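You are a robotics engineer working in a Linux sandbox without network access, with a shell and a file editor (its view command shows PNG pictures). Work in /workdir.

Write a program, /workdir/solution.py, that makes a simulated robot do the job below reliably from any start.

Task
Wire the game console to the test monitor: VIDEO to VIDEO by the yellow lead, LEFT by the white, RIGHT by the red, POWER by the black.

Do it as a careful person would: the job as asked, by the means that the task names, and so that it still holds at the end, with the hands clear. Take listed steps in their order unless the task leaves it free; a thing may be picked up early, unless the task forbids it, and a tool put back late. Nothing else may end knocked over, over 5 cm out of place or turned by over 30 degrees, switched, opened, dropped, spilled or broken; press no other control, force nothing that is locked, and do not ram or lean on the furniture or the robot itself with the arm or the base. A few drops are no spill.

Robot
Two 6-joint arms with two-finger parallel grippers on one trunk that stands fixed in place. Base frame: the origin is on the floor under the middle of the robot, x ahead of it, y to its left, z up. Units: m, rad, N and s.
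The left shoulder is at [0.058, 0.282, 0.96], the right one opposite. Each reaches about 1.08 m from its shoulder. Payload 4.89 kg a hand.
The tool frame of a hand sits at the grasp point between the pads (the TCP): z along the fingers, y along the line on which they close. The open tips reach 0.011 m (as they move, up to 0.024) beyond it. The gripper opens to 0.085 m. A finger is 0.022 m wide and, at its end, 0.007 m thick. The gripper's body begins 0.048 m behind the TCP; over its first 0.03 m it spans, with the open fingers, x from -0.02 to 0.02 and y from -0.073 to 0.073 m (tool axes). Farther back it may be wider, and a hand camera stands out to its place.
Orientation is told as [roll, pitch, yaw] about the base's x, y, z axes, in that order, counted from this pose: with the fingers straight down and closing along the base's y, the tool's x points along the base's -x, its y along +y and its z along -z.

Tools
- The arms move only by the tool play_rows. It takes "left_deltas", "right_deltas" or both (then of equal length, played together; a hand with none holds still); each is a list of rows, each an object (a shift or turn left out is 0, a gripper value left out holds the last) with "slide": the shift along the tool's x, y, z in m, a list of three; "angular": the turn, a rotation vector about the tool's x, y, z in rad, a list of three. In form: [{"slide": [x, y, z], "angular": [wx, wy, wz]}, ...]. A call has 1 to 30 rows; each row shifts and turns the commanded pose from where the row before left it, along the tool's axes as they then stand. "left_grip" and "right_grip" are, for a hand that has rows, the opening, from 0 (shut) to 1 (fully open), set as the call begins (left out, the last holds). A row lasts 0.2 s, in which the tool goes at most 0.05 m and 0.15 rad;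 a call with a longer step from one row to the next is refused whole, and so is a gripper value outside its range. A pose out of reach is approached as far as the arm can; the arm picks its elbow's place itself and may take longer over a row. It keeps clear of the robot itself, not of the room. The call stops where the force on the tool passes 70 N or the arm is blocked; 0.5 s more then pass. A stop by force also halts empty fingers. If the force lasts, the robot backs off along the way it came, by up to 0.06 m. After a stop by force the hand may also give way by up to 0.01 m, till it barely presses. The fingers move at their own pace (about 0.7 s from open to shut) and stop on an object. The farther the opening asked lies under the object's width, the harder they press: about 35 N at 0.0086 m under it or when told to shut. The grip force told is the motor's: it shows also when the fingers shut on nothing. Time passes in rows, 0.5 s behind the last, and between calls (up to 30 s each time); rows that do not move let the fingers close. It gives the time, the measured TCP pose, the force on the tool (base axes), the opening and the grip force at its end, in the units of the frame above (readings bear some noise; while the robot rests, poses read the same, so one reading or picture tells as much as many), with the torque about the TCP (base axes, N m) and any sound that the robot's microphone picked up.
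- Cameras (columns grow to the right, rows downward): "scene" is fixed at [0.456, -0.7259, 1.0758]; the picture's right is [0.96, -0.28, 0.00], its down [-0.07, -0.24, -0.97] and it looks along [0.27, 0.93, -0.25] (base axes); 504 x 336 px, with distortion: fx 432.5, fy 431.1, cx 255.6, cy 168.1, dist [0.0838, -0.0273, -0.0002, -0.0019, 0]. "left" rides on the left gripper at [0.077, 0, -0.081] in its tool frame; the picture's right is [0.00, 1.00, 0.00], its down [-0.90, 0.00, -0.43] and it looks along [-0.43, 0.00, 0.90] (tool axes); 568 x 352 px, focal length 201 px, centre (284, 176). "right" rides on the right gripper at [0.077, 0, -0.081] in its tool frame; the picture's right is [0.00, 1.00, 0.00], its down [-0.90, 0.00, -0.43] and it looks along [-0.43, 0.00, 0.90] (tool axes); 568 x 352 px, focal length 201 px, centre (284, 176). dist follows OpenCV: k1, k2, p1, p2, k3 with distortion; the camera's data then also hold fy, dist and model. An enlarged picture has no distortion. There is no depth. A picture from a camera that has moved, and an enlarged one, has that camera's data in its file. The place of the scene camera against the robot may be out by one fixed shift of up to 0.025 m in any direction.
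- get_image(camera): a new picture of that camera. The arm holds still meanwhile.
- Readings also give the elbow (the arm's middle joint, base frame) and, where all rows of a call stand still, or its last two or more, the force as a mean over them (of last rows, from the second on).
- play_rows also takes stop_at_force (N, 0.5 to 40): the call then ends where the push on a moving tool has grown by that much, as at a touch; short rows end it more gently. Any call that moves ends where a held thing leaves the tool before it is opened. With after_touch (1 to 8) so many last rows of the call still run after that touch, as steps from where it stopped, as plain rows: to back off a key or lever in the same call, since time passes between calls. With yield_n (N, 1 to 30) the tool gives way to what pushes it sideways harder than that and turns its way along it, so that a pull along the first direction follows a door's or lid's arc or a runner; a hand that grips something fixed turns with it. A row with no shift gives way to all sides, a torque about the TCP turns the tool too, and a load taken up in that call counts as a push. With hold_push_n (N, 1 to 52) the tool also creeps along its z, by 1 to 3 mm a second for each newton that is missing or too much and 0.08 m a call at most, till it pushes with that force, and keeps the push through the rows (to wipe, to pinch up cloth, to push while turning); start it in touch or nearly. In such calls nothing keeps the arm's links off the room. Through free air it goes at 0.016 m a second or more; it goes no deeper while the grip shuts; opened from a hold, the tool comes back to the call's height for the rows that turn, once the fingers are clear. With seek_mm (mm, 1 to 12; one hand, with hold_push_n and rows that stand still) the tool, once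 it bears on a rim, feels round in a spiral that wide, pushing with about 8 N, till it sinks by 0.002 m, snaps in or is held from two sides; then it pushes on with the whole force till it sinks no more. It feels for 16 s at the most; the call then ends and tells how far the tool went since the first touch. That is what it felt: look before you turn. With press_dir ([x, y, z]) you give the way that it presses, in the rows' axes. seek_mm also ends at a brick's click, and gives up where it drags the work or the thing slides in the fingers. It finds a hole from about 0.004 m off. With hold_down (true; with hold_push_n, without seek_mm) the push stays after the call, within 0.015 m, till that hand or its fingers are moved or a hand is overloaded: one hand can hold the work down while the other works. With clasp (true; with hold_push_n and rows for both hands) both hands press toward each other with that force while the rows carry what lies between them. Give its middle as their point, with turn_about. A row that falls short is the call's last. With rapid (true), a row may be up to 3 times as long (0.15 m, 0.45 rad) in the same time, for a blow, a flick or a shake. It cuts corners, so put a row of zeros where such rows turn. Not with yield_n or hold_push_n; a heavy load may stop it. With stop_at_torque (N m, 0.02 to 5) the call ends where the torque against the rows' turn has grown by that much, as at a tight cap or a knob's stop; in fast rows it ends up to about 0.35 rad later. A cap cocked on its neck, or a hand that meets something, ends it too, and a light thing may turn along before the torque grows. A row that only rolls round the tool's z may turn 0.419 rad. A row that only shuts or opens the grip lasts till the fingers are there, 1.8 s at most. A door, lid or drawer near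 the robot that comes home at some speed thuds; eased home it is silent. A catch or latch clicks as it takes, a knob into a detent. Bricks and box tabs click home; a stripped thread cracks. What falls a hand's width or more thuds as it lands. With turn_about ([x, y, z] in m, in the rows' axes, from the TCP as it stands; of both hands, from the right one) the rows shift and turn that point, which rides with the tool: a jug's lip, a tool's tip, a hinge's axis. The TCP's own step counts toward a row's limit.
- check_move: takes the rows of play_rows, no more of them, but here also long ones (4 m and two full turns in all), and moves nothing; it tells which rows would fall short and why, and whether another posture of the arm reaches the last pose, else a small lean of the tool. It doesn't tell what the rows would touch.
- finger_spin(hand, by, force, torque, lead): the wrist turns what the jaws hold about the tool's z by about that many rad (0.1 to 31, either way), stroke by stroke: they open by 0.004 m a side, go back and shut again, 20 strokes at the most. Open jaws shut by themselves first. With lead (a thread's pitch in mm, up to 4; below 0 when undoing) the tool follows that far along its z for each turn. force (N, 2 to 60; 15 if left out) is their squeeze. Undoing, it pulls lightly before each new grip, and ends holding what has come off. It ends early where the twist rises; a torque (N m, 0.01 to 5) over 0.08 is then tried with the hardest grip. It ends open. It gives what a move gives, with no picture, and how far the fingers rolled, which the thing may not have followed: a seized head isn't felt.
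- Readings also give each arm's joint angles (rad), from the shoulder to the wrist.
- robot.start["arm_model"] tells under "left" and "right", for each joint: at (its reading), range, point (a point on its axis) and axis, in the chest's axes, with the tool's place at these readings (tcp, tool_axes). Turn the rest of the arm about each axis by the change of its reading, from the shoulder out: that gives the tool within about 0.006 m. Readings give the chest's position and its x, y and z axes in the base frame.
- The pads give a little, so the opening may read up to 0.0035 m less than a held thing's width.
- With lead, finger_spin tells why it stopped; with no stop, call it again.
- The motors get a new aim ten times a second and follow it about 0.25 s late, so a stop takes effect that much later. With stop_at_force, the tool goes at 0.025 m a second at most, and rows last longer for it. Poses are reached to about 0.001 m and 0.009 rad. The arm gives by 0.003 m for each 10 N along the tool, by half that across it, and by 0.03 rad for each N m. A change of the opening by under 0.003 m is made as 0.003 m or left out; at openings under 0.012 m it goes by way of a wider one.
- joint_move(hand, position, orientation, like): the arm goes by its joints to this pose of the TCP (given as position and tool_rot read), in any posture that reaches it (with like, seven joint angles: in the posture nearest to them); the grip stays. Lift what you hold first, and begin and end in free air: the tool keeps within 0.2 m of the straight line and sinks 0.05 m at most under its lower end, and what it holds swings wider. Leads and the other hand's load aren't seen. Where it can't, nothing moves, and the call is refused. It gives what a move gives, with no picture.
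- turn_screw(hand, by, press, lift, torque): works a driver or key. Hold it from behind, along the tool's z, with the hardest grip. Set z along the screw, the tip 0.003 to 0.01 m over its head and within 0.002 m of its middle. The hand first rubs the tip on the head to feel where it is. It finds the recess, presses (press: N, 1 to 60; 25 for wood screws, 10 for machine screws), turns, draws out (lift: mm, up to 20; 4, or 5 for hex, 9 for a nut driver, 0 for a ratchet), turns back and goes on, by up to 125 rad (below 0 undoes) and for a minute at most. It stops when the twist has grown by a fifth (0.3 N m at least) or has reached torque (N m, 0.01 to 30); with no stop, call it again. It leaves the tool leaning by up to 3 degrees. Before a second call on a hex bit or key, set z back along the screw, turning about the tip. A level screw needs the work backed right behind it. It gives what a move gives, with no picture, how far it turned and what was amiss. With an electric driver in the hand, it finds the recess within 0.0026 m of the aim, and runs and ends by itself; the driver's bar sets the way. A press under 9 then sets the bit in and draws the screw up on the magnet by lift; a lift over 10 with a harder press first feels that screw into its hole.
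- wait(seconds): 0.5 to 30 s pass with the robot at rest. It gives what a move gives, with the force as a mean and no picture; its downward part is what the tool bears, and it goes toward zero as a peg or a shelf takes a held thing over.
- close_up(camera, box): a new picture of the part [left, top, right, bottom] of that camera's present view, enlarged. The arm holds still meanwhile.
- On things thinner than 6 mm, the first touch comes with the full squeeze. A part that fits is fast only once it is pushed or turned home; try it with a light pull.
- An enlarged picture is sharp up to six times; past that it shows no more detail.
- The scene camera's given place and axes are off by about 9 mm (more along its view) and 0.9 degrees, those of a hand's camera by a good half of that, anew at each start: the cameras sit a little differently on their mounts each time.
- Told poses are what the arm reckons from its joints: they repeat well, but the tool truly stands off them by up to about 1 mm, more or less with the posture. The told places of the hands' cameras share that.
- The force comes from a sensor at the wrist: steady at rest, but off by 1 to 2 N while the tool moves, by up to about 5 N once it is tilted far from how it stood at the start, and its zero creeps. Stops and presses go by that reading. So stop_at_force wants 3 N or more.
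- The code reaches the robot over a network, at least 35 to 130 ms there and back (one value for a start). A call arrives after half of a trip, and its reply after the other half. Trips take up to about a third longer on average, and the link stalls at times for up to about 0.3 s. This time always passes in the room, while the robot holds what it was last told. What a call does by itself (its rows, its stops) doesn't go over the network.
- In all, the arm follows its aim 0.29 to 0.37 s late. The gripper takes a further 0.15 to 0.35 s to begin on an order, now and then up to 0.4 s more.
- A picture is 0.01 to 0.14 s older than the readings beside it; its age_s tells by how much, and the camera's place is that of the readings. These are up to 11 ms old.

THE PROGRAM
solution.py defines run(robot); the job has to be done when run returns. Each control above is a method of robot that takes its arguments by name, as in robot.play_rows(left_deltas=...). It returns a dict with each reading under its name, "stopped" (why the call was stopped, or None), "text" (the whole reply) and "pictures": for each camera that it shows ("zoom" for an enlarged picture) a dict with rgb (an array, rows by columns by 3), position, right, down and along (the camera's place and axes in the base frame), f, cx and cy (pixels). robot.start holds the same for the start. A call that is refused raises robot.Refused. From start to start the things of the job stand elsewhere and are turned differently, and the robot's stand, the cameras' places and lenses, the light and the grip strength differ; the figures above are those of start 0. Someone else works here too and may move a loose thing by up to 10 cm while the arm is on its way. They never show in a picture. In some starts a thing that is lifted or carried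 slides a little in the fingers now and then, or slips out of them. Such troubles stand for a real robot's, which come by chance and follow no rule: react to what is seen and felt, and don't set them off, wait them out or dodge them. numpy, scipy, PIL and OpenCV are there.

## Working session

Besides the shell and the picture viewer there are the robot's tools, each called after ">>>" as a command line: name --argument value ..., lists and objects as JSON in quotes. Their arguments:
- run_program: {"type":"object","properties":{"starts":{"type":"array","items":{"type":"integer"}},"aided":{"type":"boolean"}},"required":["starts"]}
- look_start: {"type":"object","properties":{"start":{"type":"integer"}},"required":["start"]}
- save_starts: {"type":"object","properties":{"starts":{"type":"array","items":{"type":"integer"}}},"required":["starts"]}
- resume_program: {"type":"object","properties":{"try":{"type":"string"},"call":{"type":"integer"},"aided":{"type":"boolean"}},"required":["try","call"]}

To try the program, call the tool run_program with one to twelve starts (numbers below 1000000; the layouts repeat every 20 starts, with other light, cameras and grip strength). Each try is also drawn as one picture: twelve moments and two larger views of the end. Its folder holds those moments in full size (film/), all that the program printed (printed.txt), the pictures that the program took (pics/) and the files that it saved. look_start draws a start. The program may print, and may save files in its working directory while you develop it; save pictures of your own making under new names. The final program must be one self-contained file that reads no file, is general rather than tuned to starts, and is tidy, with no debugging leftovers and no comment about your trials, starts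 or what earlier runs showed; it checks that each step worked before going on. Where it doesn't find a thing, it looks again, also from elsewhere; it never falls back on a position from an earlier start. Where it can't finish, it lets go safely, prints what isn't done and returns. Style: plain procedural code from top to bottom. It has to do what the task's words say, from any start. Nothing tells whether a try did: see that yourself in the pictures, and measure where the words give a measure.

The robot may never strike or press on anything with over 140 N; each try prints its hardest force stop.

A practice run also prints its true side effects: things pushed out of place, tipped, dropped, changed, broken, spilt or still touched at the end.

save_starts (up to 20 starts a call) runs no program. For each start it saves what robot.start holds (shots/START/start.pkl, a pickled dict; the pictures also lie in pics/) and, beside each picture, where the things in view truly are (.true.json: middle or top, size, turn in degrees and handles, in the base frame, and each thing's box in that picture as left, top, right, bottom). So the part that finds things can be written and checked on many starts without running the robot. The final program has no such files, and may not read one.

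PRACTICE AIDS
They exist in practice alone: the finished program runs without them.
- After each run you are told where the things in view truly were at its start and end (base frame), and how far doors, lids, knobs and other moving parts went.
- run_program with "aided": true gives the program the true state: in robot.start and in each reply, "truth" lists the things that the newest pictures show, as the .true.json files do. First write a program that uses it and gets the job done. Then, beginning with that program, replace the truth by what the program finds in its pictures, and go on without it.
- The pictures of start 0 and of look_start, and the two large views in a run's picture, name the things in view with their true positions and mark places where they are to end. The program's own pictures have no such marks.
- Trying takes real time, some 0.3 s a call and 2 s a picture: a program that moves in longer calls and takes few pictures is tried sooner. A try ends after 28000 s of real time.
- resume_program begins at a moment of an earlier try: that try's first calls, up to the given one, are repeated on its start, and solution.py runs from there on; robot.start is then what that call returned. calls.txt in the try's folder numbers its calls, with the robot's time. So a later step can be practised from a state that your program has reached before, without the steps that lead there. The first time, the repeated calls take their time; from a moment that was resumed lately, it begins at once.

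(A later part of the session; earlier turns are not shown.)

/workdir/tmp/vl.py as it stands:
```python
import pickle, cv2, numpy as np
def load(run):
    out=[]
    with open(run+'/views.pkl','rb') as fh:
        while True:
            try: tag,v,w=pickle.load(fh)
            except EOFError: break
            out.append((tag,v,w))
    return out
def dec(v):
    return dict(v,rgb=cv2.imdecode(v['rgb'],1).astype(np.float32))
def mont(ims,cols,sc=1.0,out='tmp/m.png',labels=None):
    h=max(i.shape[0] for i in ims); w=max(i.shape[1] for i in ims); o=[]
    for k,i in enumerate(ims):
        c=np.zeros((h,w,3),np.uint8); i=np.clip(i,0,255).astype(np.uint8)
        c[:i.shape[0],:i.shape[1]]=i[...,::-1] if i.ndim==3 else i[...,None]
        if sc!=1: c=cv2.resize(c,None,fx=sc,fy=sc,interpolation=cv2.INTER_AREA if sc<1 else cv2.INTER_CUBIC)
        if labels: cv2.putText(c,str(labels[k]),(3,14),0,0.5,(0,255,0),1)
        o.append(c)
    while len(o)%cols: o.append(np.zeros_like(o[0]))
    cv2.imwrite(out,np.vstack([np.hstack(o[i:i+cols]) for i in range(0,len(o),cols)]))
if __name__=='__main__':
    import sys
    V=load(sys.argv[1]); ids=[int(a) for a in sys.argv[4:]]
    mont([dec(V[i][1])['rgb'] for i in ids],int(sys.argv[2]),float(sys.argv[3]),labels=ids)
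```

```bash
cd /workdir && cat dev/b_devices.py dev/c_leads.py
```

```text
# ---------------------------------------------------------------- the devices

def socket_point(device, colour, place=None):
    """Middle of a socket. A device's place is x, y, z of its socket row's middle, and its heading."""
    place = world["devices"][device] if place is None else place
    return place[:3] + SOCKETS[device][colour] * heading(place[3] + np.pi / 2)


def panel_points(centre, yaw, across, upward):
    return centre + across[..., None] * heading(yaw + np.pi / 2) + upward[..., None] * UP


def ring_colour(rgb):
    r, g, b = rgb + 4.0
    if r > 1.7 * g and r > 1.7 * b:
        return "red"
    if min(r, g) > 1.6 * b:
        return "yellow"
    return "green" if g > 1.3 * r else "plain"


def measure_ring(view, centre, yaw, reach=0.003):
    """The pixel at the middle of the free ring near `centre`, or None if it doesn't show whole."""
    angles = np.linspace(0, 2 * np.pi, 32, endpoint=False)
    spokes = np.stack([np.cos(angles), np.sin(angles)], 1)
    for span in (reach, 0.002, 0.002):
        radii = RING_RADIUS + np.arange(-span, span + 1e-6, 0.0001)
        profiles = sample(view, view["rgb"], panel_points(centre, yaw, spokes[:, :1] * radii, spokes[:, 1:] * radii)).max(2)
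        drop = -ndimage.gaussian_filter1d(profiles, 4, axis=1, order=1, mode="nearest")
        edge = radii[drop.argmax(1)]
        good = (drop.max(1) > 0.4 * np.percentile(drop.max(1), 75)) & (profiles.min(1) > 0)
        design = np.column_stack([spokes, np.ones(32)])
        for limit in (0.002, 0.001, 0.0006):
            if good.sum() < 12:
                return None
            circle = np.linalg.lstsq(design[good], edge[good], rcond=None)[0]
            good &= np.abs(design @ circle - edge) < limit
        centre = panel_points(centre, yaw, circle[0], circle[1])
    contrast = np.median(profiles[:, :6]) / (np.median(profiles[:, -6:]) + 4.0)
    if good.sum() < 26 or contrast < 1.4 or abs(circle[2] - RING_RADIUS) > 0.0012:
        return None
    return project(view, centre)


def coloured_blobs(view):
    """Middles of the red and the yellow patches of a picture."""
    r, g, b = cv2.split(cv2.GaussianBlur(view["rgb"], (0, 0), 0.8) + 6.0)
    blobs = {}
    for colour, mask in (("red", (r > 1.6 * g) & (r > 1.6 * b)), ("yellow", (g > 1.5 * b) & (r > g) & (r < 1.6 * g))):
        _, _, stats, middles = cv2.connectedComponentsWithStats(mask.astype(np.uint8))
        blobs[colour] = [m for m, s in zip(middles[1:], stats[1:]) if s[4] > 20 and s[2] < 2.5 * s[3] and s[3] < 2 * s[2]]
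    return blobs


def search_device(view, device):
    """The device's place, from a red and a yellow patch with the other rings where they belong."""
    layout, blobs, best = SOCKETS[device], coloured_blobs(view), (0, None)
    for red in blobs["red"]:
        for yellow in blobs["yellow"]:
            rays = np.array([ray(view, red), ray(view, yellow)])
            if rays[:, 2].max() > -0.1:
                continue
            rays /= -rays[:, 2:]
            drop = (layout["yellow"] - layout["red"]) / max(np.linalg.norm(rays[1] - rays[0]), 1e-6)
            points = view["position"] + drop * rays
            along = unit(points[1] - points[0])
            place = np.append(points[0] - layout["red"] * along, np.arctan2(-along[0], along[1]))
            if abs(place[3]) > 0.8 or not 0.05 < drop < 0.6:
                continue
            rings = {c: measure_ring(view, socket_point(device, c, place), place[3]) for c in layout}
            shades = {c: sample(view, view["rgb"], socket_point(device, c, place) + 0.006 * np.array([along, -along]))
                      .mean(0) for c in ("white", "black")}
            count = sum(pixel is not None for pixel in rings.values())
            white = ring_colour(shades["white"]) == "plain" and shades["white"].min() > 1.3 * shades["black"].min()
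            if white and all(rings[c] is not None for c in ("red", "white", "yellow")) and count > best[0]:
                best = (count, place)
    return best[1]


def see_rings(view, reach=0.003):
    """(device, colour, pixel) of every free ring that shows whole."""
    found = [(device, colour, measure_ring(view, socket_point(device, colour), place[3], reach))
             for device, place in world["devices"].items() for colour in SOCKETS[device]]
    return [ring for ring in found if ring[2] is not None]


def find_devices(robot):
    """Look from further and further places until both socket rows are found."""
    for x, y, z in ((0.45, 0.14, 0.98), (0.55, 0.14, 0.99), (0.40, 0.28, 0.95), (0.35, 0.14, 0.90)):
        move_both(robot, {h: [(np.array([x, SIDE[h] * y, z]), tool_axes(0, 0.7))] for h in HANDS},
                  {h: FULL_OPENING for h in HANDS})
        for column in (284, 170, 398):
            for hand, devices in (("left", ("console", "monitor")), ("right", ("monitor", "console"))):
                view = take_view(robot, hand, np.array([column, 140.0]), 2.2)
                for device in devices:
                    place = None if device in world["devices"] else search_device(view, device)
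                    if place is not None:
                        world["devices"][device] = place
            if len(world["devices"]) == 2:
                return True
    return False


def see_seam(robot, hand):
    """(view, point, column): the dark seam between the shut fingers, where it truly is and where it shows."""
    tip, axes = tip_pose(hand)
    view = look_at(robot, hand, tip, 5.0)
    across, along = np.meshgrid(np.arange(-0.0055, 0.0056, 0.0001), np.linspace(-0.02, -0.004, 17))
    points = tip + np.stack([np.full_like(across, 0.011), across, along], -1) @ axes.T
    profile = ndimage.gaussian_filter1d(sample(view, view["rgb"], points).mean((0, 2)), 7, mode="nearest")
    darkest = 15 + profile[15:-15].argmin()
    return view, points[8, 55], project(view, points[8, darkest])[0]


def adjust(views, seams=()):
    """Fit the cameras' mounts and the devices' places to these (view, rings) pairs and finger seams."""
    def unpack(x):
        mounts = dict(zip(HANDS, x[:12].reshape(2, 6)))
        return mounts, {device: np.insert(p, 2, x[18]) for device, p in zip(SOCKETS, x[12:18].reshape(2, 3))}

    def misfit(x):
        mounts, places = unpack(x)
        errors = [x[:12] / np.tile([0.01, 0.01, 0.01, 0.02, 0.02, 0.02], 2), (x[12:] - first[12:]) / 0.2]
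        for view, rings in views:
            view = mounted(view, mounts[view["hand"]])
            errors += [(project(view, socket_point(d, c, places[d])) - pixel) * 300 / view["f"] for d, c, pixel in rings]
        for view, point, column in seams:
            errors.append((project(mounted(view, mounts[view["hand"]]), point)[:1] - column) * 1500 / view["f"])
        return np.concatenate(errors)

    first = np.concatenate([world["mounts"][h] for h in HANDS] + [world["devices"][d][[0, 1, 3]] for d in SOCKETS]
                           + [[np.mean([p[2] for p in world["devices"].values()])]])
    fit = least_squares(misfit, first, loss="soft_l1", x_scale=0.01)
    world["mounts"], world["devices"] = unpack(fit.x)
    world["table"] = fit.x[18] - SOCKET_HEIGHT


def find_again(device, views):
    """Search the surroundings for a device that has been moved, by the upper arcs of its rings, which no plug hides."""
    place, angles = world["devices"][device], np.linspace(0.2, np.pi - 0.2, 5)
    middles = np.array(list(SOCKETS[device].values()))[:, None]
    tints = np.array([RING_TINTS[colour] for colour in SOCKETS[device]])
    facing = [(view, np.log(cv2.GaussianBlur(view["rgb"], (0, 0), view["f"] / 300) + 8.0)) for view in views
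              if sample(view, view["rgb"], place[None, None, :3], -1.0).min() >= 0]

    def score(changes, coarse):
        radii = RING_RADIUS + np.array([-1.0, 1.0])[:, None, None] * (0.0015 + 0.002 * coarse)
        across, upward = middles + radii * np.cos(angles), radii * np.sin(angles) + 0 * middles
        left = np.column_stack([-np.sin(place[3] + changes[:, 2]), np.cos(place[3] + changes[:, 2]), 0 * changes[:, 2]])
        points = place[:3] + changes * [1, 1, 0] + across.reshape(-1, 1, 1) * left + upward.reshape(-1, 1, 1) * UP
        match = np.zeros(len(changes))
        for view, image in facing:
            inside, outside = sample(view, image, points, 2.0).reshape(2, len(tints), len(angles), -1, 3)
            signs = np.einsum("rapc,rc->rap", inside - outside, tints)
            match += np.prod(0.1 + np.sqrt(np.maximum(signs, 0)).mean(1), axis=0)
        return match

    grids = [np.mgrid[-0.12:0.12:0.003, -0.12:0.12:0.003, yaw:yaw + 1].reshape(3, -1).T for yaw in np.arange(-0.45, 0.46, 0.06)]
    scores = np.concatenate([score(grid, 1.0) for grid in grids])
    change, _ = best_fit(score, np.vstack(grids)[scores.argmax()], [0.002, 0.002, 0.04])
    return place + np.insert(change, 2, 0.0)


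def follow_device(device, views):
    """Bring the device's place up to date from its free rings in these views. Return whether any was seen."""
    def rings_at(place, reach):
        found = [(view, colour, measure_ring(view, socket_point(device, colour, place), place[3], reach))
                 for view in views for colour in SOCKETS[device] if (colour, device) not in world["home"]]
        return [ring for ring in found if ring[2] is not None]

    def misfit(change):
        moved = place + np.insert(change, 2, 0.0)
        return np.concatenate([change / [0.02, 0.02, 0.05]] + [
            (project(view, socket_point(device, colour, moved)) - pixel) * 300 / view["f"] for view, colour, pixel in rings])

    place = world["devices"][device]
    rings = rings_at(place, 0.003)
    if not rings and any((colour, device) not in world["home"] for colour in SOCKETS[device]):
        found = find_again(device, views)
        place = found if np.linalg.norm((found - place) * [0.5, 1, 0, 0.05]) > 0.004 else place
        rings = rings_at(place, 0.005)
    if rings:
        change = least_squares(misfit, np.zeros(3), loss="soft_l1", x_scale=0.01).x
        world["devices"][device] = place + np.insert(change, 2, 0.0)
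    return bool(rings)


def calibrate(robot):
    """Find how each hand's camera sits on its mount, by viewing the rings from six poses."""
    views = []
    nearest = dict(zip(HANDS, sorted(SOCKETS, key=lambda d: -world["devices"][d][1])))
    for back, aside, above, yaw, lean in ((0.15, 0.02, 0.09, 0.0, 0.5), (0.15, 0.06, 0.08, -0.6, 0.5),
                                          (0.15, 0.07, 0.08, 0.45, 0.5), (0.15, 0.02, 0.11, 0.0, 0.05),
                                          (0.15, 0.02, 0.10, 0.0, 0.85), (0.08, 0.0, 0.03, 0.0, LEAN)):
        poses = {}
        for hand in HANDS:
            place = world["devices"][nearest[hand]]
            poses[hand] = [(place[:3] + [-back, SIDE[hand] * aside, above], tool_axes(SIDE[hand] * yaw, lean))]
        move_both(robot, poses, settle=2)
        for hand in HANDS:
            device = nearest[hand]
            view = look_at(robot, hand, world["devices"][device][:3], 2.0)
            place = search_device(view, device)
            known = world["devices"][device]
            if place is not None and np.linalg.norm(place[:3] - known[:3]) < 0.04:
                rings = [(device, c, measure_ring(view, socket_point(device, c, place), place[3])) for c in SOCKETS[device]]
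                views.append((view, [ring for ring in rings if ring[2] is not None]))
            else:
                views.append((view, see_rings(view, 0.005)))
        adjust(views)
    play(robot, {hand: [{}] * 3 for hand in HANDS}, {hand: 0.0 for hand in HANDS})
    adjust([(view, see_rings(mounted(view, world["mounts"][view["hand"]]))) for view, _ in views],
           [see_seam(robot, hand) for hand in HANDS])
    return all(sum(len(rings) > 1 for view, rings in views if view["hand"] == hand) >= 4 for hand in HANDS)


# ---------------------------------------------------------------- the leads in pictures

COLOURS = ("yellow", "red", "black", "white")
PLUG_RADIUS = 0.006
NOSE = 0.014
TAIL = -0.022
PIN = {"yellow": (0.015, 0.0016), "red": (0.015, 0.0016), "white": (0.015, 0.0016), "black": (0.010, 0.00275)}
CORD_LENGTH = 0.38
CORD_RADIUS = 0.002
CORD_STEP = 0.005
CELL = 0.002
LEVELS = np.arange(0.002, 0.048, 0.003)
BENCH_DEPTH = 0.29


def box_corners(x, y, z):
    return np.array([[a, b, c] for a in x for b in y for c in z])


def gripper_boxes(opening):
    """Corners of boxes that hold the gripper, in tool axes from the tip."""
    end = -0.0125 * (opening / FULL_OPENING) ** 2.5
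    inner = opening / 2
    boxes = [box_corners((-0.02, 0.02), (-0.04, 0.04), (-0.13, -0.075)),
             box_corners((-0.056, 0.04), (-0.04, 0.04), (-0.2, -0.108)),
             box_corners((0.04, 0.1), (-0.025, 0.025), (-0.145, -0.108))]
    for side in (-1, 1):
        finger = box_corners((-0.011, 0.011), (side * inner, side * (inner + 0.0135)), (end - 0.04, end))
        knuckle = box_corners((-0.016, 0.016), (side * inner, side * (inner + 0.028)), (end - 0.037,))
        joint = box_corners((-0.02, 0.02), (0.0, side * (0.064 + 0.1 * opening)), (-0.085, -0.1))
        boxes += [finger, np.vstack([knuckle, joint])]
    return boxes


def filled(corners):
    """Points spread through the solid with these corners."""
    share = np.linspace(0, 1, 9)[:, None, None, None]
    return np.unique((share * corners[:, None] + (1 - share) * corners).reshape(-1, 3).round(4), axis=0)


def device_box(device):
    depth, width, height = DEVICE_SIZE[device]
    place = world["devices"][device]
    corners = box_corners((0, depth), (-width / 2, width / 2), (-SOCKET_HEIGHT, height - SOCKET_HEIGHT))
    return place[:3] + Rotation.from_euler("z", place[3]).apply(corners)


def hidden_pixels(view, margin):
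    """Where the picture shows the camera's own fingers or a device."""
    mask = np.zeros(view["rgb"].shape[:2], np.uint8)
    tip, axes = view["tool"]
    boxes = gripper_boxes(view["opening"])
    solids = [tip + box @ axes.T for box in boxes[:1] + boxes[3:]] + [device_box(d) for d in world["devices"]]
    for points in map(filled, solids):
        ahead = points[(points - view["position"]) @ view["axes"][:, 2] > 0.02]
        if len(ahead):
            cv2.fillConvexPoly(mask, cv2.convexHull(project(view, ahead).astype(np.int32)), 1)
    size = 2 * int(margin * view["f"]) + 1
    return cv2.dilate(mask, np.ones((size, size), np.uint8)) > 0


def add_colour_maps(view, margin=0.008):
    """Give the view, for each pixel, how much it looks like each lead (0 to 1) and whether it is of use."""
    rgb = cv2.GaussianBlur(view["rgb"], (0, 0), 0.7) + 5.0
    view["seen"] = (~hidden_pixels(view, margin)).astype(np.float32)
    shrink = min(1.0, 110.0 / view["f"])
    small = cv2.resize(view["rgb"], None, fx=shrink, fy=shrink, interpolation=cv2.INTER_AREA).astype(np.uint8)
    hidden = cv2.resize(view["seen"], small.shape[1::-1], interpolation=cv2.INTER_AREA) < 0.9
    if not hidden.all():
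        small[hidden] = np.median(small[~hidden], axis=0)
< truncated lines 287-314 >
...loat32), np.full(shape, 0.15, np.float32)
        for view in views:
            lens = np.array([[view["f"], 0, view["centre"][0]], [0, view["f"], view["centre"][1]], [0, 0, 1]])
            plane = np.column_stack([[0, CELL, 0], [CELL, 0, 0], origin + height * UP - view["position"]])
            warp = dict(M=lens @ view["axes"].T @ plane, dsize=shape[::-1], flags=cv2.INTER_LINEAR | cv2.WARP_INVERSE_MAP)
            total += cv2.warpPerspective(view["maps"], **warp)
            weight += cv2.warpPerspective(view["seen"], **warp)
        layers.append(total / np.maximum(weight, 2.0)[..., None])
    agreement = np.array(layers)
    best = agreement.max(0)
    heights = np.zeros_like(best)
    marked = best > 0.2
    near_best = np.maximum(agreement[:, marked] - 0.85 * best[marked], 0)
    heights[marked] = LEVELS @ near_best / near_best.sum(0)
    return {"origin": origin, "strength": best, "height": heights}


def chart_values(chart, layer, colour, points):
    cells = (points[..., :2] - chart["origin"][:2]) / CELL
    return ndimage.map_coordinates(chart[layer][..., COLOURS.index(colour)], np.moveaxis(cells, -1, 0), order=1)


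def plug_guesses(chart, colour, count):
    """Poses (x, y, z, yaw, pitch) where the chart shows something shaped like a plug's body with a cord behind it."""
    index = COLOURS.index(colour)
    own = chart["strength"][..., index]
    others = np.delete(chart["strength"], index, 2).max(2)
    evidence = np.clip(np.clip((own - 0.35) / 0.4, 0, 1) + 0.4 * np.clip((others - 0.6) / 0.3, 0, 1), 0, 1)
    x, y = np.mgrid[-18:19, -18:19] * CELL
    yaws = np.linspace(-np.pi, np.pi, 32, endpoint=False)
    kernels = []
    for yaw in yaws:
        along, across = x * np.cos(yaw) + y * np.sin(yaw), np.abs(y * np.cos(yaw) - x * np.sin(yaw))
        parts = [(1.0, (np.abs(along) < 0.012) & (across > 0.002) & (across < 0.0055)),
                 (0.3, (along < -0.015) & (along > -0.03) & (across < 0.0021)),
                 (-0.4, (along > 0.018) & (along < 0.034) & (across < 0.005)),
                 (-0.4, (along > -0.012) & (along < 0.02) & (across > 0.009) & (across < 0.013)),
                 (-0.2, (along < -0.02) & (along > -0.03) & (across > 0.0045) & (across < 0.009))]
        kernels.append(sum(weight * part / part.sum() for weight, part in parts).ravel())
    cells = np.argwhere(cv2.blur(own, (3, 3)) > 0.5)
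    patches = np.lib.stride_tricks.sliding_window_view(np.pad(evidence, 18), x.shape)[cells[:, 0], cells[:, 1]]
    scores = patches.reshape(len(cells), x.size) @ np.array(kernels, np.float32).T
    best, guesses = scores.max(1), []
    while len(guesses) < count and best.max(initial=0) > 0.45:
        k = best.argmax()
        point = chart["origin"] + np.append(cells[k], 0) * CELL
        point[2] += max(PLUG_RADIUS, chart["height"][(*cells[k], index)])
        guesses.append(np.append(point, [yaws[scores[k].argmax()], 0.0]))
        best[np.linalg.norm(cells - cells[k], axis=1) < 5] = 0
    return guesses


def plug_axis(pose):
    yaw, pitch = pose[..., 3], pose[..., 4]
    return np.stack([np.cos(yaw) * np.cos(pitch), np.sin(yaw) * np.cos(pitch), np.sin(pitch)], -1)


def plug_outline(view, poses):
    """Points on the outlines that plugs at these poses show to the view, with the way out of the outline."""
    centre, axis = poses[:, None, :3], plug_axis(poses)[:, None]
    sight = unit(centre - view["position"])
    side = unit(np.cross(axis, sight))
    forward = np.cross(sight, side)
    far = np.cross(side, axis)
    far = far * np.sign(np.sum(far * forward, -1, keepdims=True))
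    flank = np.array([(-0.009, 0.0062), (-0.005, 0.0062), (0.0, 0.0062), (0.005, 0.0062), (0.009, 0.0062),
                      (0.013, 0.0062), (-0.0175, 0.0036), (-0.02, 0.003), (-0.025, 0.002)])
    arc = np.array([-1.0, -0.6, -0.2, 0.2, 0.6, 1.0])[:, None]
    shoulder = np.array([-1.15, 1.15])[:, None]
    points = [centre + flank[:, :1] * axis + sign * flank[:, 1:] * side for sign in (-1, 1)]
    outward = [np.broadcast_to(sign * side, points[0].shape) for sign in (-1, 1)]
    points += [centre + NOSE * axis + 0.0062 * (np.sin(arc) * side + np.cos(arc) * far),
               centre - 0.0125 * axis + 0.0054 * (np.sin(shoulder) * side - np.cos(shoulder) * far)]
    outward += [unit(0.7 * np.sin(arc) * side + np.cos(arc) * forward), unit(np.sign(shoulder) * side - 0.7 * forward)]
    return np.concatenate(points, 1), np.concatenate(outward, 1)


def plug_scores(views, colour, poses, gap):
    """How well the colour ends just on the outline of a plug at each pose: 1 for a perfect match."""
    total, weight = np.zeros(len(poses)), np.zeros(len(poses))
    for view in views:
        own = view[colour]
        points, outward = plug_outline(view, poses)
        seen = sample(view, view["seen"], points)
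        step = sum(sample(view, own, points - k * gap * outward) - sample(view, own, points + k * gap * outward)
                   for k in (0.7, 1.5)) / 2
        total += (step * seen).sum(1)
        weight += seen.sum(1)
    return total / np.maximum(weight, 0.7 * points.shape[1] * min(2, len(views)))


def best_fit(score, start, spread, rounds=9, count=120):
    """Maximise score(candidates, coarseness) by sampling ever closer round the best candidates."""
    mean, shape = np.array(start, float), np.diag(np.square(spread))
    for k in range(rounds):
        candidates = random.multivariate_normal(mean, shape, count, method="eigh")
        candidates[0] = mean
        best = candidates[np.argsort(-score(candidates, 1 - k / (rounds - 1)))[:count // 8]]
        shape = 0.35 * shape + 0.65 * (best - mean).T @ (best - mean) / len(best)
        mean = best.mean(0)
    return mean, score(mean[None], 0.3)[0]


def fit_plug(views, colour, guess, shift, turn):
    """The best pose for a plug on or over the bench, within about this shift and turn of the guess, and its score."""
    def score(poses, coarse):
        sunk = world["table"] + PLUG_RADIUS - 0.001 - poses[:, 2] + NOSE * np.abs(np.sin(poses[:, 4]))
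        return plug_scores(views, colour, poses, 0.0008 + 0.0014 * coarse) - 50 * np.maximum(sunk, 0)

    views = [view for view in views if sample(view, view["seen"], guess[None, None, :3])[0, 0] > 0.5]
    return best_fit(score, guess, [shift, shift, min(1.5 * shift, 0.003), turn, min(turn, 0.12)]) if views else (guess, 0.0)


def trace_cord(chart, colour, start, end, length=CORD_LENGTH):
    """Points along the cord from the plug at pose `start` to the one at `end` (or None), and their misfit (0 to 1)."""
    step, width = CORD_STEP, 400
    count = int(round(length / step))
    places = (start[:3] + TAIL * plug_axis(start))[None, :2]
    yaws, costs, history = np.array([start[3] + np.pi]), np.zeros(1), []
    goal = None if end is None else (end[:3] + TAIL * plug_axis(end))[:2]
    turns = np.array([-0.6, -0.36, -0.2, -0.08, 0.0, 0.08, 0.2, 0.36, 0.6])
    finish = (np.inf, 0, 0)
    for k in range(count + 4):
        parents = np.repeat(np.arange(len(yaws)), len(turns))
        turn = np.tile(turns, len(yaws))
        yaws = yaws[parents] + turn
        places = places[parents] + step * np.column_stack([np.cos(yaws), np.sin(yaws)])
        may_hang = places[:, 0] < bench_middle()[0] - BENCH_DEPTH - 0.02
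        strength = np.maximum(chart_values(chart, "strength", colour, places), 0.5 * may_hang)
        costs = costs[parents] + (1 - np.minimum(strength / 0.85, 1)) + 3 * turn ** 2
        miss = np.zeros(len(costs)) if goal is None else np.linalg.norm(places - goal, axis=1)
        order = np.argsort(costs + 150 * np.maximum(miss - (count + 3 - k) * step, 0))
        keys = np.round(np.column_stack([places[order] / 0.003, wrap(yaws[order]) / 0.25])) @ [1e6, 1e3, 1]
        kept = order[np.sort(np.unique(keys, return_index=True)[1])[:width]]
        places, yaws, costs = places[kept], yaws[kept], costs[kept]
        history.append((places, parents[kept]))
        if k >= count - (1 if goal is None else 10):
            closing = costs + 400 * miss[kept] + (0 if goal is None else 2 * wrap(yaws - end[3]) ** 2)
            finish = min(finish, (closing.min(), k, int(closing.argmin())))
    path, index = [], finish[2]
    for places, parents in history[finish[1]::-1]:
        path.append(places[index])
        index = parents[index]
    path = np.array(path[::-1])
    heights = ndimage.median_filter(chart_values(chart, "height", colour, path), 7, mode="nearest")
    return np.column_stack([path, world["table"] + heights]), finish[0] / len(path)


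def lie_apart(first, second):
    """Whether these are the poses of two plugs rather than two readings of one."""
    offset = (first - second)[:3]
    return np.hypot(offset @ heading(second[3]) / 0.024, offset @ heading(second[3] + np.pi / 2) / 0.009) > 1


def far_plug(views, chart, colour, near):
    """The pose and score of the plug that the cord leads to from the plug at `near`, even if it is half hidden."""
    path, _ = trace_cord(chart, colour, near, None, CORD_LENGTH + 0.045)
    ahead = path[-18:] - path[-22:-4]
    guesses = np.column_stack([path[-20:-2], np.arctan2(ahead[:, 1], ahead[:, 0]), np.zeros(len(ahead))])
    guesses[:, 2] = np.maximum(guesses[:, 2], world["table"] + PLUG_RADIUS)
    guess = guesses[plug_scores(views, colour, guesses, 0.0025).argmax()]
    return fit_plug(views, colour, guess, 0.003, 0.25)


def plug_fits(views, chart, colour, seated):
    """(pose, score) of all that may be a loose plug of this colour, beside the `seated` ones; the best first."""
    fits = []
    for guess in plug_guesses(chart, colour, 10):
        sure = seated + [pose for pose, score in fits if score > 0.65]
        has_cord = len(sure) < 2 and trace_cord(chart, colour, guess, None, 0.07)[1] < 0.6
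        if has_cord and all(lie_apart(guess, pose) for pose in sure):
            fits.append(fit_plug(views, colour, guess, 0.002, 0.15))
    turned = [pose * [1, 1, 1, 1, -1] + [0, 0, 0, np.pi, 0] for pose, score in fits if 0.45 < score < 0.75]
    fits += [fit_plug(views, colour, pose, 0.003, 0.15) for pose in turned]
    fits = sorted((fit for fit in fits if fit[1] > 0.25), key=lambda fit: -fit[1])
    fits += [far_plug(views, chart, colour, pose) for pose in seated or [pose for pose, _ in fits[:2]]]
    distinct = []
    for pose, score in sorted(fits, key=lambda fit: -fit[1]):
        if all(lie_apart(pose, other) or np.cos(pose[3] - other[3]) < 0.8 for other, _ in distinct):
            distinct.append((pose, score))
    return distinct


def unwound(lead, loose):
    """The lead with its ends named, and their headings counted, so that turning both to 0 leaves no loop in its cord."""
    steps = np.diff(lead["cord"], axis=0)
    first, last = wrap(lead["monitor"][3]), wrap(lead["console"][3])
    course = np.unwrap(np.concatenate([[first + np.pi], np.arctan2(steps[:, 1], steps[:, 0]), [last]]))
    excess = 2 * np.pi * round((course[-1] - last) / (2 * np.pi))
    if excess > 0 and len(loose) == 2:
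        return unwound({"monitor": lead["console"], "console": lead["monitor"], "cord": lead["cord"][::-1]}, loose)
    yaws = {"monitor": first, "console": last}
    with_excess = {"monitor": first - excess, "console": last + excess}
    for device in sorted(loose, key=lambda device: abs(with_excess[device]))[:1]:
        yaws[device] = with_excess[device]
    return dict(lead, **{device: np.array([*lead[device][:3], yaws[device], lead[device][4]]) for device in loose})


def find_lead(views, chart, colour, seated):
    """The lead's plugs by the device that they belong to and its cord from the monitor's end on, or None."""
    loose = [device for device in ("monitor", "console") if device not in seated]
    if not loose:
        return dict(seated, cord=trace_cord(chart, colour, seated["monitor"], seated["console"])[0])
    options = []
    for option in combinations(plug_fits(views, chart, colour, list(seated.values())), len(loose)):
        lead = dict(zip(loose, (pose for pose, _ in option)), **seated)
        span = np.linalg.norm((lead["monitor"] - lead["console"])[:3])
        if lie_apart(lead["monitor"], lead["console"]) and span < CORD_LENGTH + 0.05:
            options.append((np.mean([score for _, score in option] + [0.9] * len(seated)), lead))
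    best = (0.05, None)
    for score, lead in sorted(options, key=lambda option: -option[0])[:10]:
        if score > best[0]:
            lead["cord"], misfit = trace_cord(chart, colour, lead["monitor"], lead["console"])
            doubles_back = len(np.unique(np.round(lead["cord"][:, :2] / 0.01), axis=0)) < 32
            if score - 2 * misfit > best[0] and not doubles_back:
                best = (score - 2 * misfit, dict(unwound(lead, loose), merit=(misfit, [score])))
    return best[1]


def held_edges():
    """Edges that a held plug shows to its hand's camera: pairs of (along, aside, upward) points."""
    def rim(along, apothem, corners):
        angles = np.pi / 8 + np.pi / 4 * np.array(corners)
        points = [(along, apothem * 1.082 * np.cos(a), apothem * 1.082 * np.sin(a)) for a in angles]
        return list(zip(points, points[1:]))

    edges = 2 * rim(NOSE, 0.006, range(4)) + rim(-0.0143, 0.0051, range(4)) + rim(-0.023, 0.003, range(4))
    edges += rim(TAIL, 0.0028, (4, 5)) + rim(TAIL, 0.0028, (6, 7))
    for side in (-1, 1):
        edges += [((-0.017, side * 0.0037, 0), (TAIL, side * 0.0026, 0)),
                  ((-0.006, side * 0.0025, 0.006), (0.012, side * 0.0025, 0.006))]
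    return np.array(edges)


def plug_frame(lean):
    """The along, aside and upward directions, in tool axes, of a plug that is level when the tool leans so far."""
    c, s, zero = np.cos(lean), np.sin(lean), np.zeros_like(lean)
    return np.moveaxis(np.array([[-c, zero, s], [zero, zero + 1, zero], [-s, zero, -c]]), (0, 1), (-2, -1))


def fit_held(view, guess, slack):
    """How the plug sits in the fingers (along, aside, upward from the tip, and pitch), and how well that fits."""
    logs = np.log(view["rgb"] + 20.0)
    slopes = [[sigma / 8 * cv2.Sobel(cv2.GaussianBlur(logs, (0, 0), sigma), -1, *way) for way in ((1, 0), (0, 1))]
              for sigma in (1.3, 3.0)]
    (tip, axes), edges, share = view["tool"], held_edges(), np.linspace(0.15, 0.85, 5)[:, None]

    def score(seats, coarse):
        local = (seats[:, :3] @ plug_frame(LEAN))[:, None, None] + edges @ plug_frame(LEAN - seats[:, 3])[:, None]
        ends = tip + local @ axes.T
        way = unit(np.diff(project(view, ends), axis=2)[:, :, 0])
        points = ends[:, :, :1] * (1 - share) + ends[:, :, 1:] * share
        dx, dy = (sample(view, slope, points).mean(2) for slope in slopes[coarse > 0.6])
        contrast = np.linalg.norm(dx * way[..., 1:] - dy * way[..., :1], axis=-1)
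        return (contrast / (contrast + 0.05)).mean(1) - 0.01 * ((seats[:, 0] - guess[0]) / slack) ** 2

    fits = [best_fit(score, guess, np.array([slack / 2, 0.0005, 0.001, 0.04]) * k, 12, 300) for k in (1, 3)]
    return max(fits, key=lambda fit: fit[1])
```

```bash
cd /workdir && cat tmp/t15.py; cat tmp/t14.py; cat tmp/sv.py; ls runs runs/013*; python3 tmp/t15.py 2>&1 | tail -70
```

```text
# collect pulls: state before / after
import sys,glob,re; sys.path.insert(0,'tmp')
from sv import *
out=[]
for run in sorted(glob.glob('runs/009_*')+glob.glob('runs/01[0-9]_*')+glob.glob('runs/02[0-9]_*')):
    if run[5:8] in ('011','012') or run.endswith(('010_start105','013_start120')): continue
    V=load(run); L=open(run+'/calls.log').read().splitlines()
    for i,l in enumerate(L):
        if 'set_opening<pull_free' not in l: continue
        def pose(l):
            m=re.search(r'\| (left|right) \[(.*?)\] \[(.*?)\] F\[(.*?)\] o([\d.]+)',l); return np.array(eval(m.group(2))),eval(m.group(3))[2],float(m.group(5))
        g,gy,o=pose(l); j=i+1
        while 'set_opening<let_go' not in L[j]: j+=1
        e,ey,_=pose(L[j]); v=int(re.search(r' v=(\d+)',l).group(1))
        if j==i+1 or v+8>=len(V): print(run,'no grip',o); continue
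        a,b=V[v-1][2],V[v+8][2]
        best=min(((np.linalg.norm(x['cord'][:,:2]-g[:2],axis=1).min(),c) for c,x in a['leads'].items()))
        c=best[1]
        if c not in b['leads']: continue
        k=np.linalg.norm(a['leads'][c]['cord'][:,:2]-g[:2],axis=1).argmin(); n=len(a['leads'][c]['cord'])
        for d,kk in (('monitor',k),('console',n-1-k)):
            if (c,d) not in a['home']: out.append((run,c,d,kk,g,e,ey-gy,a['leads'][c],b['leads'][c][d]))
pickle.dump(out,open('tmp/pulls.pkl','wb'))
for run,c,d,k,g,e,turn,lead,after in sorted(out,key=lambda o:o[3]):
    p=lead[d]; R=Rotation.from_euler('z',-p[3]).as_matrix(); sp=Rotation.from_euler('z',turn).as_matrix()
    if k<50: print(run[5:],c[0],d[0],'k',k,'pull',(R@(e-g))[:2].round(3),'turn',round(turn,2),'| rigid',(R@(e+sp@(p[:3]-g)-p[:3]))[:2].round(3),'got',(R@(after-p)[:3])[:2].round(3),round(wrap(after[3]-p[3]),2))
import sys; sys.path.insert(0,'tmp')
from sv import *
import io, contextlib
for arg in sys.argv[1:]:
    run,_,ks=arg.partition(':')
    V=load(run); S=surveys(V)
    for k in (eval(ks) if ks else range(len(S))):
        t=time.time()
        with contextlib.redirect_stdout(io.StringIO()): leads,views=resurvey(V,S[k])
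        e=next_end(leads)
        print(run[-7:],k,[c[0] for c in COLOURS if c not in leads]," ".join(c[0] + d[0].upper() + "?"[is_free(leads, c, d):] for c, d in loose_ends(leads)),e,e and leads[e[0]][e[1]],round(time.time()-t,1))
        if e and not is_free(leads,*e):
            t=time.time(); p=plan_pull(leads,*e); print('   ',p and (round(p[0],2),p[1],p[2][0],p[3][0],round(tool_yaw(p[2][1]),2),round(tool_yaw(p[3][1]),2)),round(time.time()-t,1))
# python3 tmp/sv.py RUN [survey numbers]: top views (first survey picture pair) with the traces of the current code
import sys,time,json; sys.path.insert(0,'tmp')
from vl import *
exec(''.join(open(f'dev/{n}.py').read() for n in ('a_motion','b_devices','c_leads','d_plan','e_job')))
np.set_printoptions(precision=4,suppress=True,linewidth=200)
def surveys(V):
    idx=[i for i,(t,_,_) in enumerate(V) if t.startswith('survey_views')]
    return [idx[k:k+8] for k in range(0,len(idx),8)]
def resurvey(V,ids):
    global survey_views
    world.clear(); world.update(V[ids[0]][2])
    world.setdefault('steps',{(c,d):[] for c in COLOURS for d in SOCKETS})
    survey_views=lambda r,v:[dec(V[i][1]) for i in ids]
    return survey(None,0)
def topview(views,z=0.006,res=0.0012):
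    m=bench_middle(); x=m[0]+0.01-np.arange(0,0.36,res); y=m[1]+0.42-np.arange(0,0.82,res)
    P=np.stack(np.broadcast_arrays(x[:,None],y[None],m[2]+z),-1)
    im=np.zeros(P.shape); best=np.full(P.shape[:2],9.)
    for v in views:
        d=np.linalg.norm(P[...,:2]-v['position'][:2],axis=-1)+9*(sample(v,v['seen'],P)<0.99)+0.3*(v['position'][0]>m[0]-0.26)
        k=d<best; im[k]=sample(v,v['rgb'],P)[k]; best=np.minimum(best,d)
    return np.ascontiguousarray(im.clip(0,255).astype(np.uint8)),lambda p:np.stack([(y[0]-p[...,1])/res,(x[0]-p[...,0])/res],-1).round().astype(np.int32)
PAL={'yellow':(255,140,0),'red':(255,0,255),'black':(0,90,255),'white':(0,200,0)}
def draw(leads,views):
    im,px=topview(views)
    for c,l in leads.items():
        for p in px(l['cord'][::2]): im[np.clip(p[1],0,im.shape[0]-1),np.clip(p[0],0,im.shape[1]-1)]=PAL[c]; cv2.circle(im,tuple(map(int,p)),1,PAL[c],-1)
        for d in SOCKETS:
            if (c,d) not in world['home']:
                a=px(l[d][:3]); b=px(l[d][:3]+0.035*plug_axis(l[d])); cv2.arrowedLine(im,tuple(map(int,a)),tuple(map(int,b)),PAL[c],1)
    return im
if __name__=='__main__':
    V=load(sys.argv[1]); S=surveys(V); ks=[int(a) for a in sys.argv[2:]] or range(len(S)); ims=[]
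    for k in ks:
        leads,views=resurvey(V,S[k]); ims.append(draw(leads,views))
    mont(ims,2,labels=[f'{k}:{S[k][0]}' for k in ks])
runs:
002_start0
003_start0
004_start0
005_start0
005_start6
006_start0
006_start6
007_start11
007_start13
007_start16
007_start17
007_start18
007_start3
007_start6
007_start7
008_start3
008_start6
009_start13
009_start16
009_start18
009_start6
010_start101
010_start102
010_start104
010_start105
010_start107
010_start108
010_start109
010_start110
011_start105
012_start105
013_start111
013_start112
013_start114
013_start115
013_start117
013_start119
013_start120
013_start123
013_start125
013_start126
013_start128
013_start130

runs/013_start111:
calls.log
calls.txt
film
film.png
pics
printed.txt
solution.py
views.pkl

runs/013_start112:
calls.log
calls.txt
film
film.png
pics
printed.txt
solution.py
views.pkl

runs/013_start114:
calls.log
calls.txt
film
film.png
pics
printed.txt
solution.py
views.pkl

runs/013_start115:
calls.log
calls.txt
film
film.png
pics
printed.txt
solution.py
views.pkl

runs/013_start117:
calls.log
calls.txt
film
film.png
pics
printed.txt
solution.py
views.pkl

runs/013_start119:
calls.log
calls.txt
film
film.png
pics
printed.txt
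solution.py
views.pkl

runs/013_start120:
calls.log
calls.txt
film
film.png
pics
printed.txt
solution.py
views.pkl

runs/013_start123:
calls.log
calls.txt
film
film.png
pics
printed.txt
solution.py
views.pkl

runs/013_start125:
calls.log
calls.txt
film
film.png
pics
printed.txt
solution.py
views.pkl

runs/013_start126:
calls.log
calls.txt
film
film.png
pics
printed.txt
solution.py
views.pkl

runs/013_start128:
calls.log
calls.txt
film
film.png
pics
printed.txt
solution.py
views.pkl

runs/013_start130:
calls.log
calls.txt
film
film.png
pics
printed.txt
solution.py
views.pkl
runs/009_start18 no grip 0.0
runs/009_start18 no grip 0.0
009_start13 w c k 3 pull [0.01  0.069] turn 0.0 | rigid [0.01  0.069] got [0.009 0.066] 0.03
009_start13 w m k 3 pull [-0.048 -0.014] turn 0.5 | rigid [-0.053  0.006] got [-0.023 -0.034] -0.47
009_start18 w c k 3 pull [0.03  0.003] turn 0.01 | rigid [0.03  0.003] got [ 0.029 -0.001] -0.04
009_start6 w m k 3 pull [-0.031 -0.004] turn 0.5 | rigid [-0.036  0.016] got [-0.03   0.016] 0.36
010_start101 w m k 3 pull [-0.028  0.012] turn 0.01 | rigid [-0.028  0.012] got [-0.028  0.01 ] -0.02
010_start101 y c k 3 pull [-0.011 -0.03 ] turn 0.01 | rigid [-0.011 -0.029] got [-0.011 -0.029] -0.05
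010_start104 b m k 3 pull [-0.05  -0.008] turn 0.01 | rigid [-0.05  -0.008] got [-0.048 -0.012] -0.24
010_start108 w m k 3 pull [-0.026  0.014] turn 0.29 | rigid [-0.027  0.026] got [-0.027  0.027] 0.3
010_start110 b m k 3 pull [-0.051  0.005] turn 0.0 | rigid [-0.051  0.005] got [-0.051  0.006] -0.01
013_start111 w c k 3 pull [-0.03  -0.002] turn 0.01 | rigid [-0.03  -0.001] got [-0.03  -0.001] -0.01
013_start112 w m k 3 pull [-0.028  0.013] turn -0.01 | rigid [-0.028  0.013] got [-0.027  0.013] 0.03
013_start115 w m k 3 pull [-0.022  0.019] turn 0.01 | rigid [-0.022  0.02 ] got [-0.023  0.021] 0.07
013_start126 w m k 3 pull [-0.029  0.009] turn 0.46 | rigid [-0.033  0.026] got [-0.03   0.027] 0.41
013_start128 r c k 3 pull [-0.015  0.025] turn -0.01 | rigid [-0.015  0.025] got [-0.016  0.024] 0.01
013_start128 w m k 3 pull [-0.026  0.014] turn 0.29 | rigid [-0.027  0.024] got [-0.027  0.027] 0.32
013_start128 y m k 3 pull [-0.011 -0.028] turn -0.01 | rigid [-0.011 -0.028] got [-0.011 -0.027] -0.06
013_start128 y c k 3 pull [-0.051 -0.005] turn -0.01 | rigid [-0.051 -0.005] got [ 0.048 -0.01 ] -0.09
013_start130 b m k 3 pull [-0.05   0.003] turn 0.01 | rigid [-0.05   0.003] got [-0.049  0.002] -0.09
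009_start13 b m k 4 pull [-0.067 -0.013] turn -0.0 | rigid [-0.067 -0.013] got [-0.065 -0.017] -0.12
013_start119 w m k 4 pull [-0.028  0.011] turn 0.5 | rigid [-0.033  0.031] got [-0.031  0.032] 0.46
009_start16 w m k 5 pull [-0.058 -0.038] turn -0.01 | rigid [-0.058 -0.038] got [-0.06  -0.034] 0.15
009_start18 w m k 7 pull [-0.014  0.026] turn 0.49 | rigid [-0.02   0.056] got [-0.001 -0.016] 0.16
010_start110 w m k 7 pull [-0.03   0.002] turn 0.51 | rigid [-0.039  0.032] got [-0.034  0.03 ] 0.48
013_start117 b c k 7 pull [-0.041  0.028] turn -0.0 | rigid [-0.041  0.028] got [-0.038  0.038] 0.34
013_start117 w m k 7 pull [-0.027  0.013] turn 0.5 | rigid [-0.035  0.04 ] got [-0.034  0.041] 0.52
010_start104 w m k 8 pull [-0.066 -0.021] turn -0.0 | rigid [-0.066 -0.021] got [-0.068 -0.052] -0.65
013_start130 w m k 8 pull [-0.03   0.002] turn 0.5 | rigid [-0.039  0.031] got [-0.034  0.024] 0.43
009_start16 y c k 9 pull [-0.03   0.004] turn -0.51 | rigid [-0.04  -0.029] got [-0.035 -0.025] -0.47
010_start109 y c k 9 pull [-0.045 -0.024] turn 0.01 | rigid [-0.045 -0.023] got [-0.044 -0.022] 0.0
013_start126 y c k 9 pull [-0.    0.03] turn 0.0 | rigid [-0.    0.03] got [-0.007  0.004] -0.36
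009_start18 w m k 11 pull [-0.012  0.047] turn 0.49 | rigid [-0.025  0.084] got [ 0.184 -0.516] -1.28
009_start6 y c k 11 pull [ 0.019 -0.046] turn -0.5 | rigid [ 0.008 -0.08 ] got [-0.015 -0.026] 0.53
010_start102 w m k 11 pull [-0.046  0.019] turn 0.01 | rigid [-0.046  0.02 ] got [-0.045  0.013] -0.01
013_start117 y c k 11 pull [-0.016 -0.025] turn -0.01 | rigid [-0.016 -0.026] got [-0.015 -0.017] 0.05
013_start111 y c k 12 pull [-0.03  -0.003] turn -0.5 | rigid [-0.044 -0.041] got [-0.04 -0.04] -0.61
010_start104 b m k 13 pull [-0.028 -0.013] turn 1.14 | rigid [-0.086  0.067] got [-0.06  0.01] 0.09
013_start111 r c k 13 pull [-0.026 -0.014] turn -0.5 | rigid [-0.036 -0.056] got [-0.024 -0.029] -0.14
013_start126 y c k 13 pull [ 0.024 -0.045] turn -0.49 | rigid [ 0.01  -0.084] got [0.005 0.003] 0.45
009_start6 y c k 14 pull [ 0.046 -0.052] turn -0.5 | rigid [ 0.031 -0.094] got [ 0.028 -0.01 ] 0.32
009_start6 y c k 15 pull [ 0.013 -0.028] turn -0.49 | rigid [-0.007 -0.068] got [-0.004  0.   ] 0.01
009_start6 y c k 15 pull [0.025 0.065] turn -1.0 | rigid [-0.04   0.025] got [-0.029  0.016] -0.47
013_start117 y c k 15 pull [-0.027  0.013] turn -0.5 | rigid [-0.041 -0.032] got [-0.029 -0.005] -0.23
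013_start126 y c k 15 pull [ 0.045 -0.053] turn -0.5 | rigid [ 0.029 -0.1  ] got [ 0.03  -0.016] 0.23
013_start128 y c k 15 pull [-0.044 -0.025] turn -0.5 | rigid [-0.049 -0.071] got [-0.046 -0.006] 0.39
013_start128 y c k 15 pull [-0.069 -0.015] turn -0.5 | rigid [-0.078 -0.061] got [-0.068 -0.016] -0.16
009_start13 w m k 16 pull [-0.026 -0.017] turn -0.49 | rigid [-0.038 -0.067] got [-0.026 -0.017] 0.03
009_start18 w m k 16 pull [-0.029 -0.009] turn 0.49 | rigid [-0.049  0.037] got [-0.034 -0.002] 0.12
009_start16 w m k 18 pull [-0.03  -0.006] turn 0.49 | rigid [-0.048  0.048] got [-0.039 -0.006] 0.03
013_start111 y c k 19 pull [-0.028  0.011] turn -0.51 | rigid [-0.052 -0.041] got [-0.031  0.005] -0.12
013_start125 y c k 20 pull [-0.049  0.008] turn -0.5 | rigid [-0.058 -0.052] got [-0.047 -0.002] -0.16
013_start125 y c k 21 pull [ 0.015 -0.025] turn -0.01 | rigid [ 0.015 -0.026] got [ 0.007 -0.004] -0.04
009_start18 w m k 22 pull [-0.052  0.048] turn 0.5 | rigid [-0.073  0.112] got [-0.056  0.026] -0.22
010_start102 w m k 23 pull [-0.042 -0.028] turn 0.47 | rigid [-0.065  0.033] got [-0.048 -0.003] 0.21
013_start125 y c k 23 pull [-0.027  0.011] turn -0.46 | rigid [-0.03  -0.051] got [-0.022  0.   ] -0.17
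009_start16 w m k 24 pull [-0.025 -0.016] turn 0.4 | rigid [-0.041  0.04 ] got [-0.027 -0.01 ] 0.01
009_start16 w m k 24 pull [-0.027 -0.015] turn 0.4 | rigid [-0.046  0.039] got [-0.027 -0.017] -0.03
010_start102 w m k 24 pull [-0.029 -0.009] turn 0.4 | rigid [-0.045  0.047] got [-0.031 -0.001] 0.01
010_start102 w m k 24 pull [-0.029 -0.009] turn 0.4 | rigid [-0.049  0.046] got [-0.031 -0.001] 0.1
009_start16 w m k 25 pull [-0.03   0.004] turn 0.39 | rigid [-0.053  0.056] got [-0.028 -0.016] 0.09
013_start111 y c k 25 pull [-0.05  -0.006] turn -0.33 | rigid [-0.058 -0.052] got [-0.049 -0.   ] 0.15
009_start6 y c k 32 pull [-0.069 -0.06 ] turn 0.0 | rigid [-0.069 -0.06 ] got [-0.078 -0.001] 0.38
013_start126 y c k 32 pull [-0.07  -0.059] turn 0.01 | rigid [-0.071 -0.057] got [-0.082  0.006] 0.36
010_start104 b m k 36 pull [-0.033  0.036] turn 0.01 | rigid [-0.033  0.038] got [-0.06   0.013] -0.03
013_start125 y m k 37 pull [-0.109 -0.006] turn -0.01 | rigid [-0.11  -0.007] got [-0.102 -0.011] -0.14
013_start125 y c k 38 pull [-0.108 -0.02 ] turn -0.01 | rigid [-0.108 -0.022] got [-0.106  0.013] -0.39
009_start6 y m k 43 pull [-0.069 -0.059] turn 0.0 | rigid [-0.069 -0.059] got [-0.078 -0.009] 0.31
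013_start126 y m k 43 pull [-0.069 -0.06 ] turn 0.01 | rigid [-0.068 -0.058] got [-0.075 -0.009] 0.3
010_start104 w m k 44 pull [0.003 0.029] turn 0.01 | rigid [0.003 0.028] got [0.037 0.101] 2.68
```

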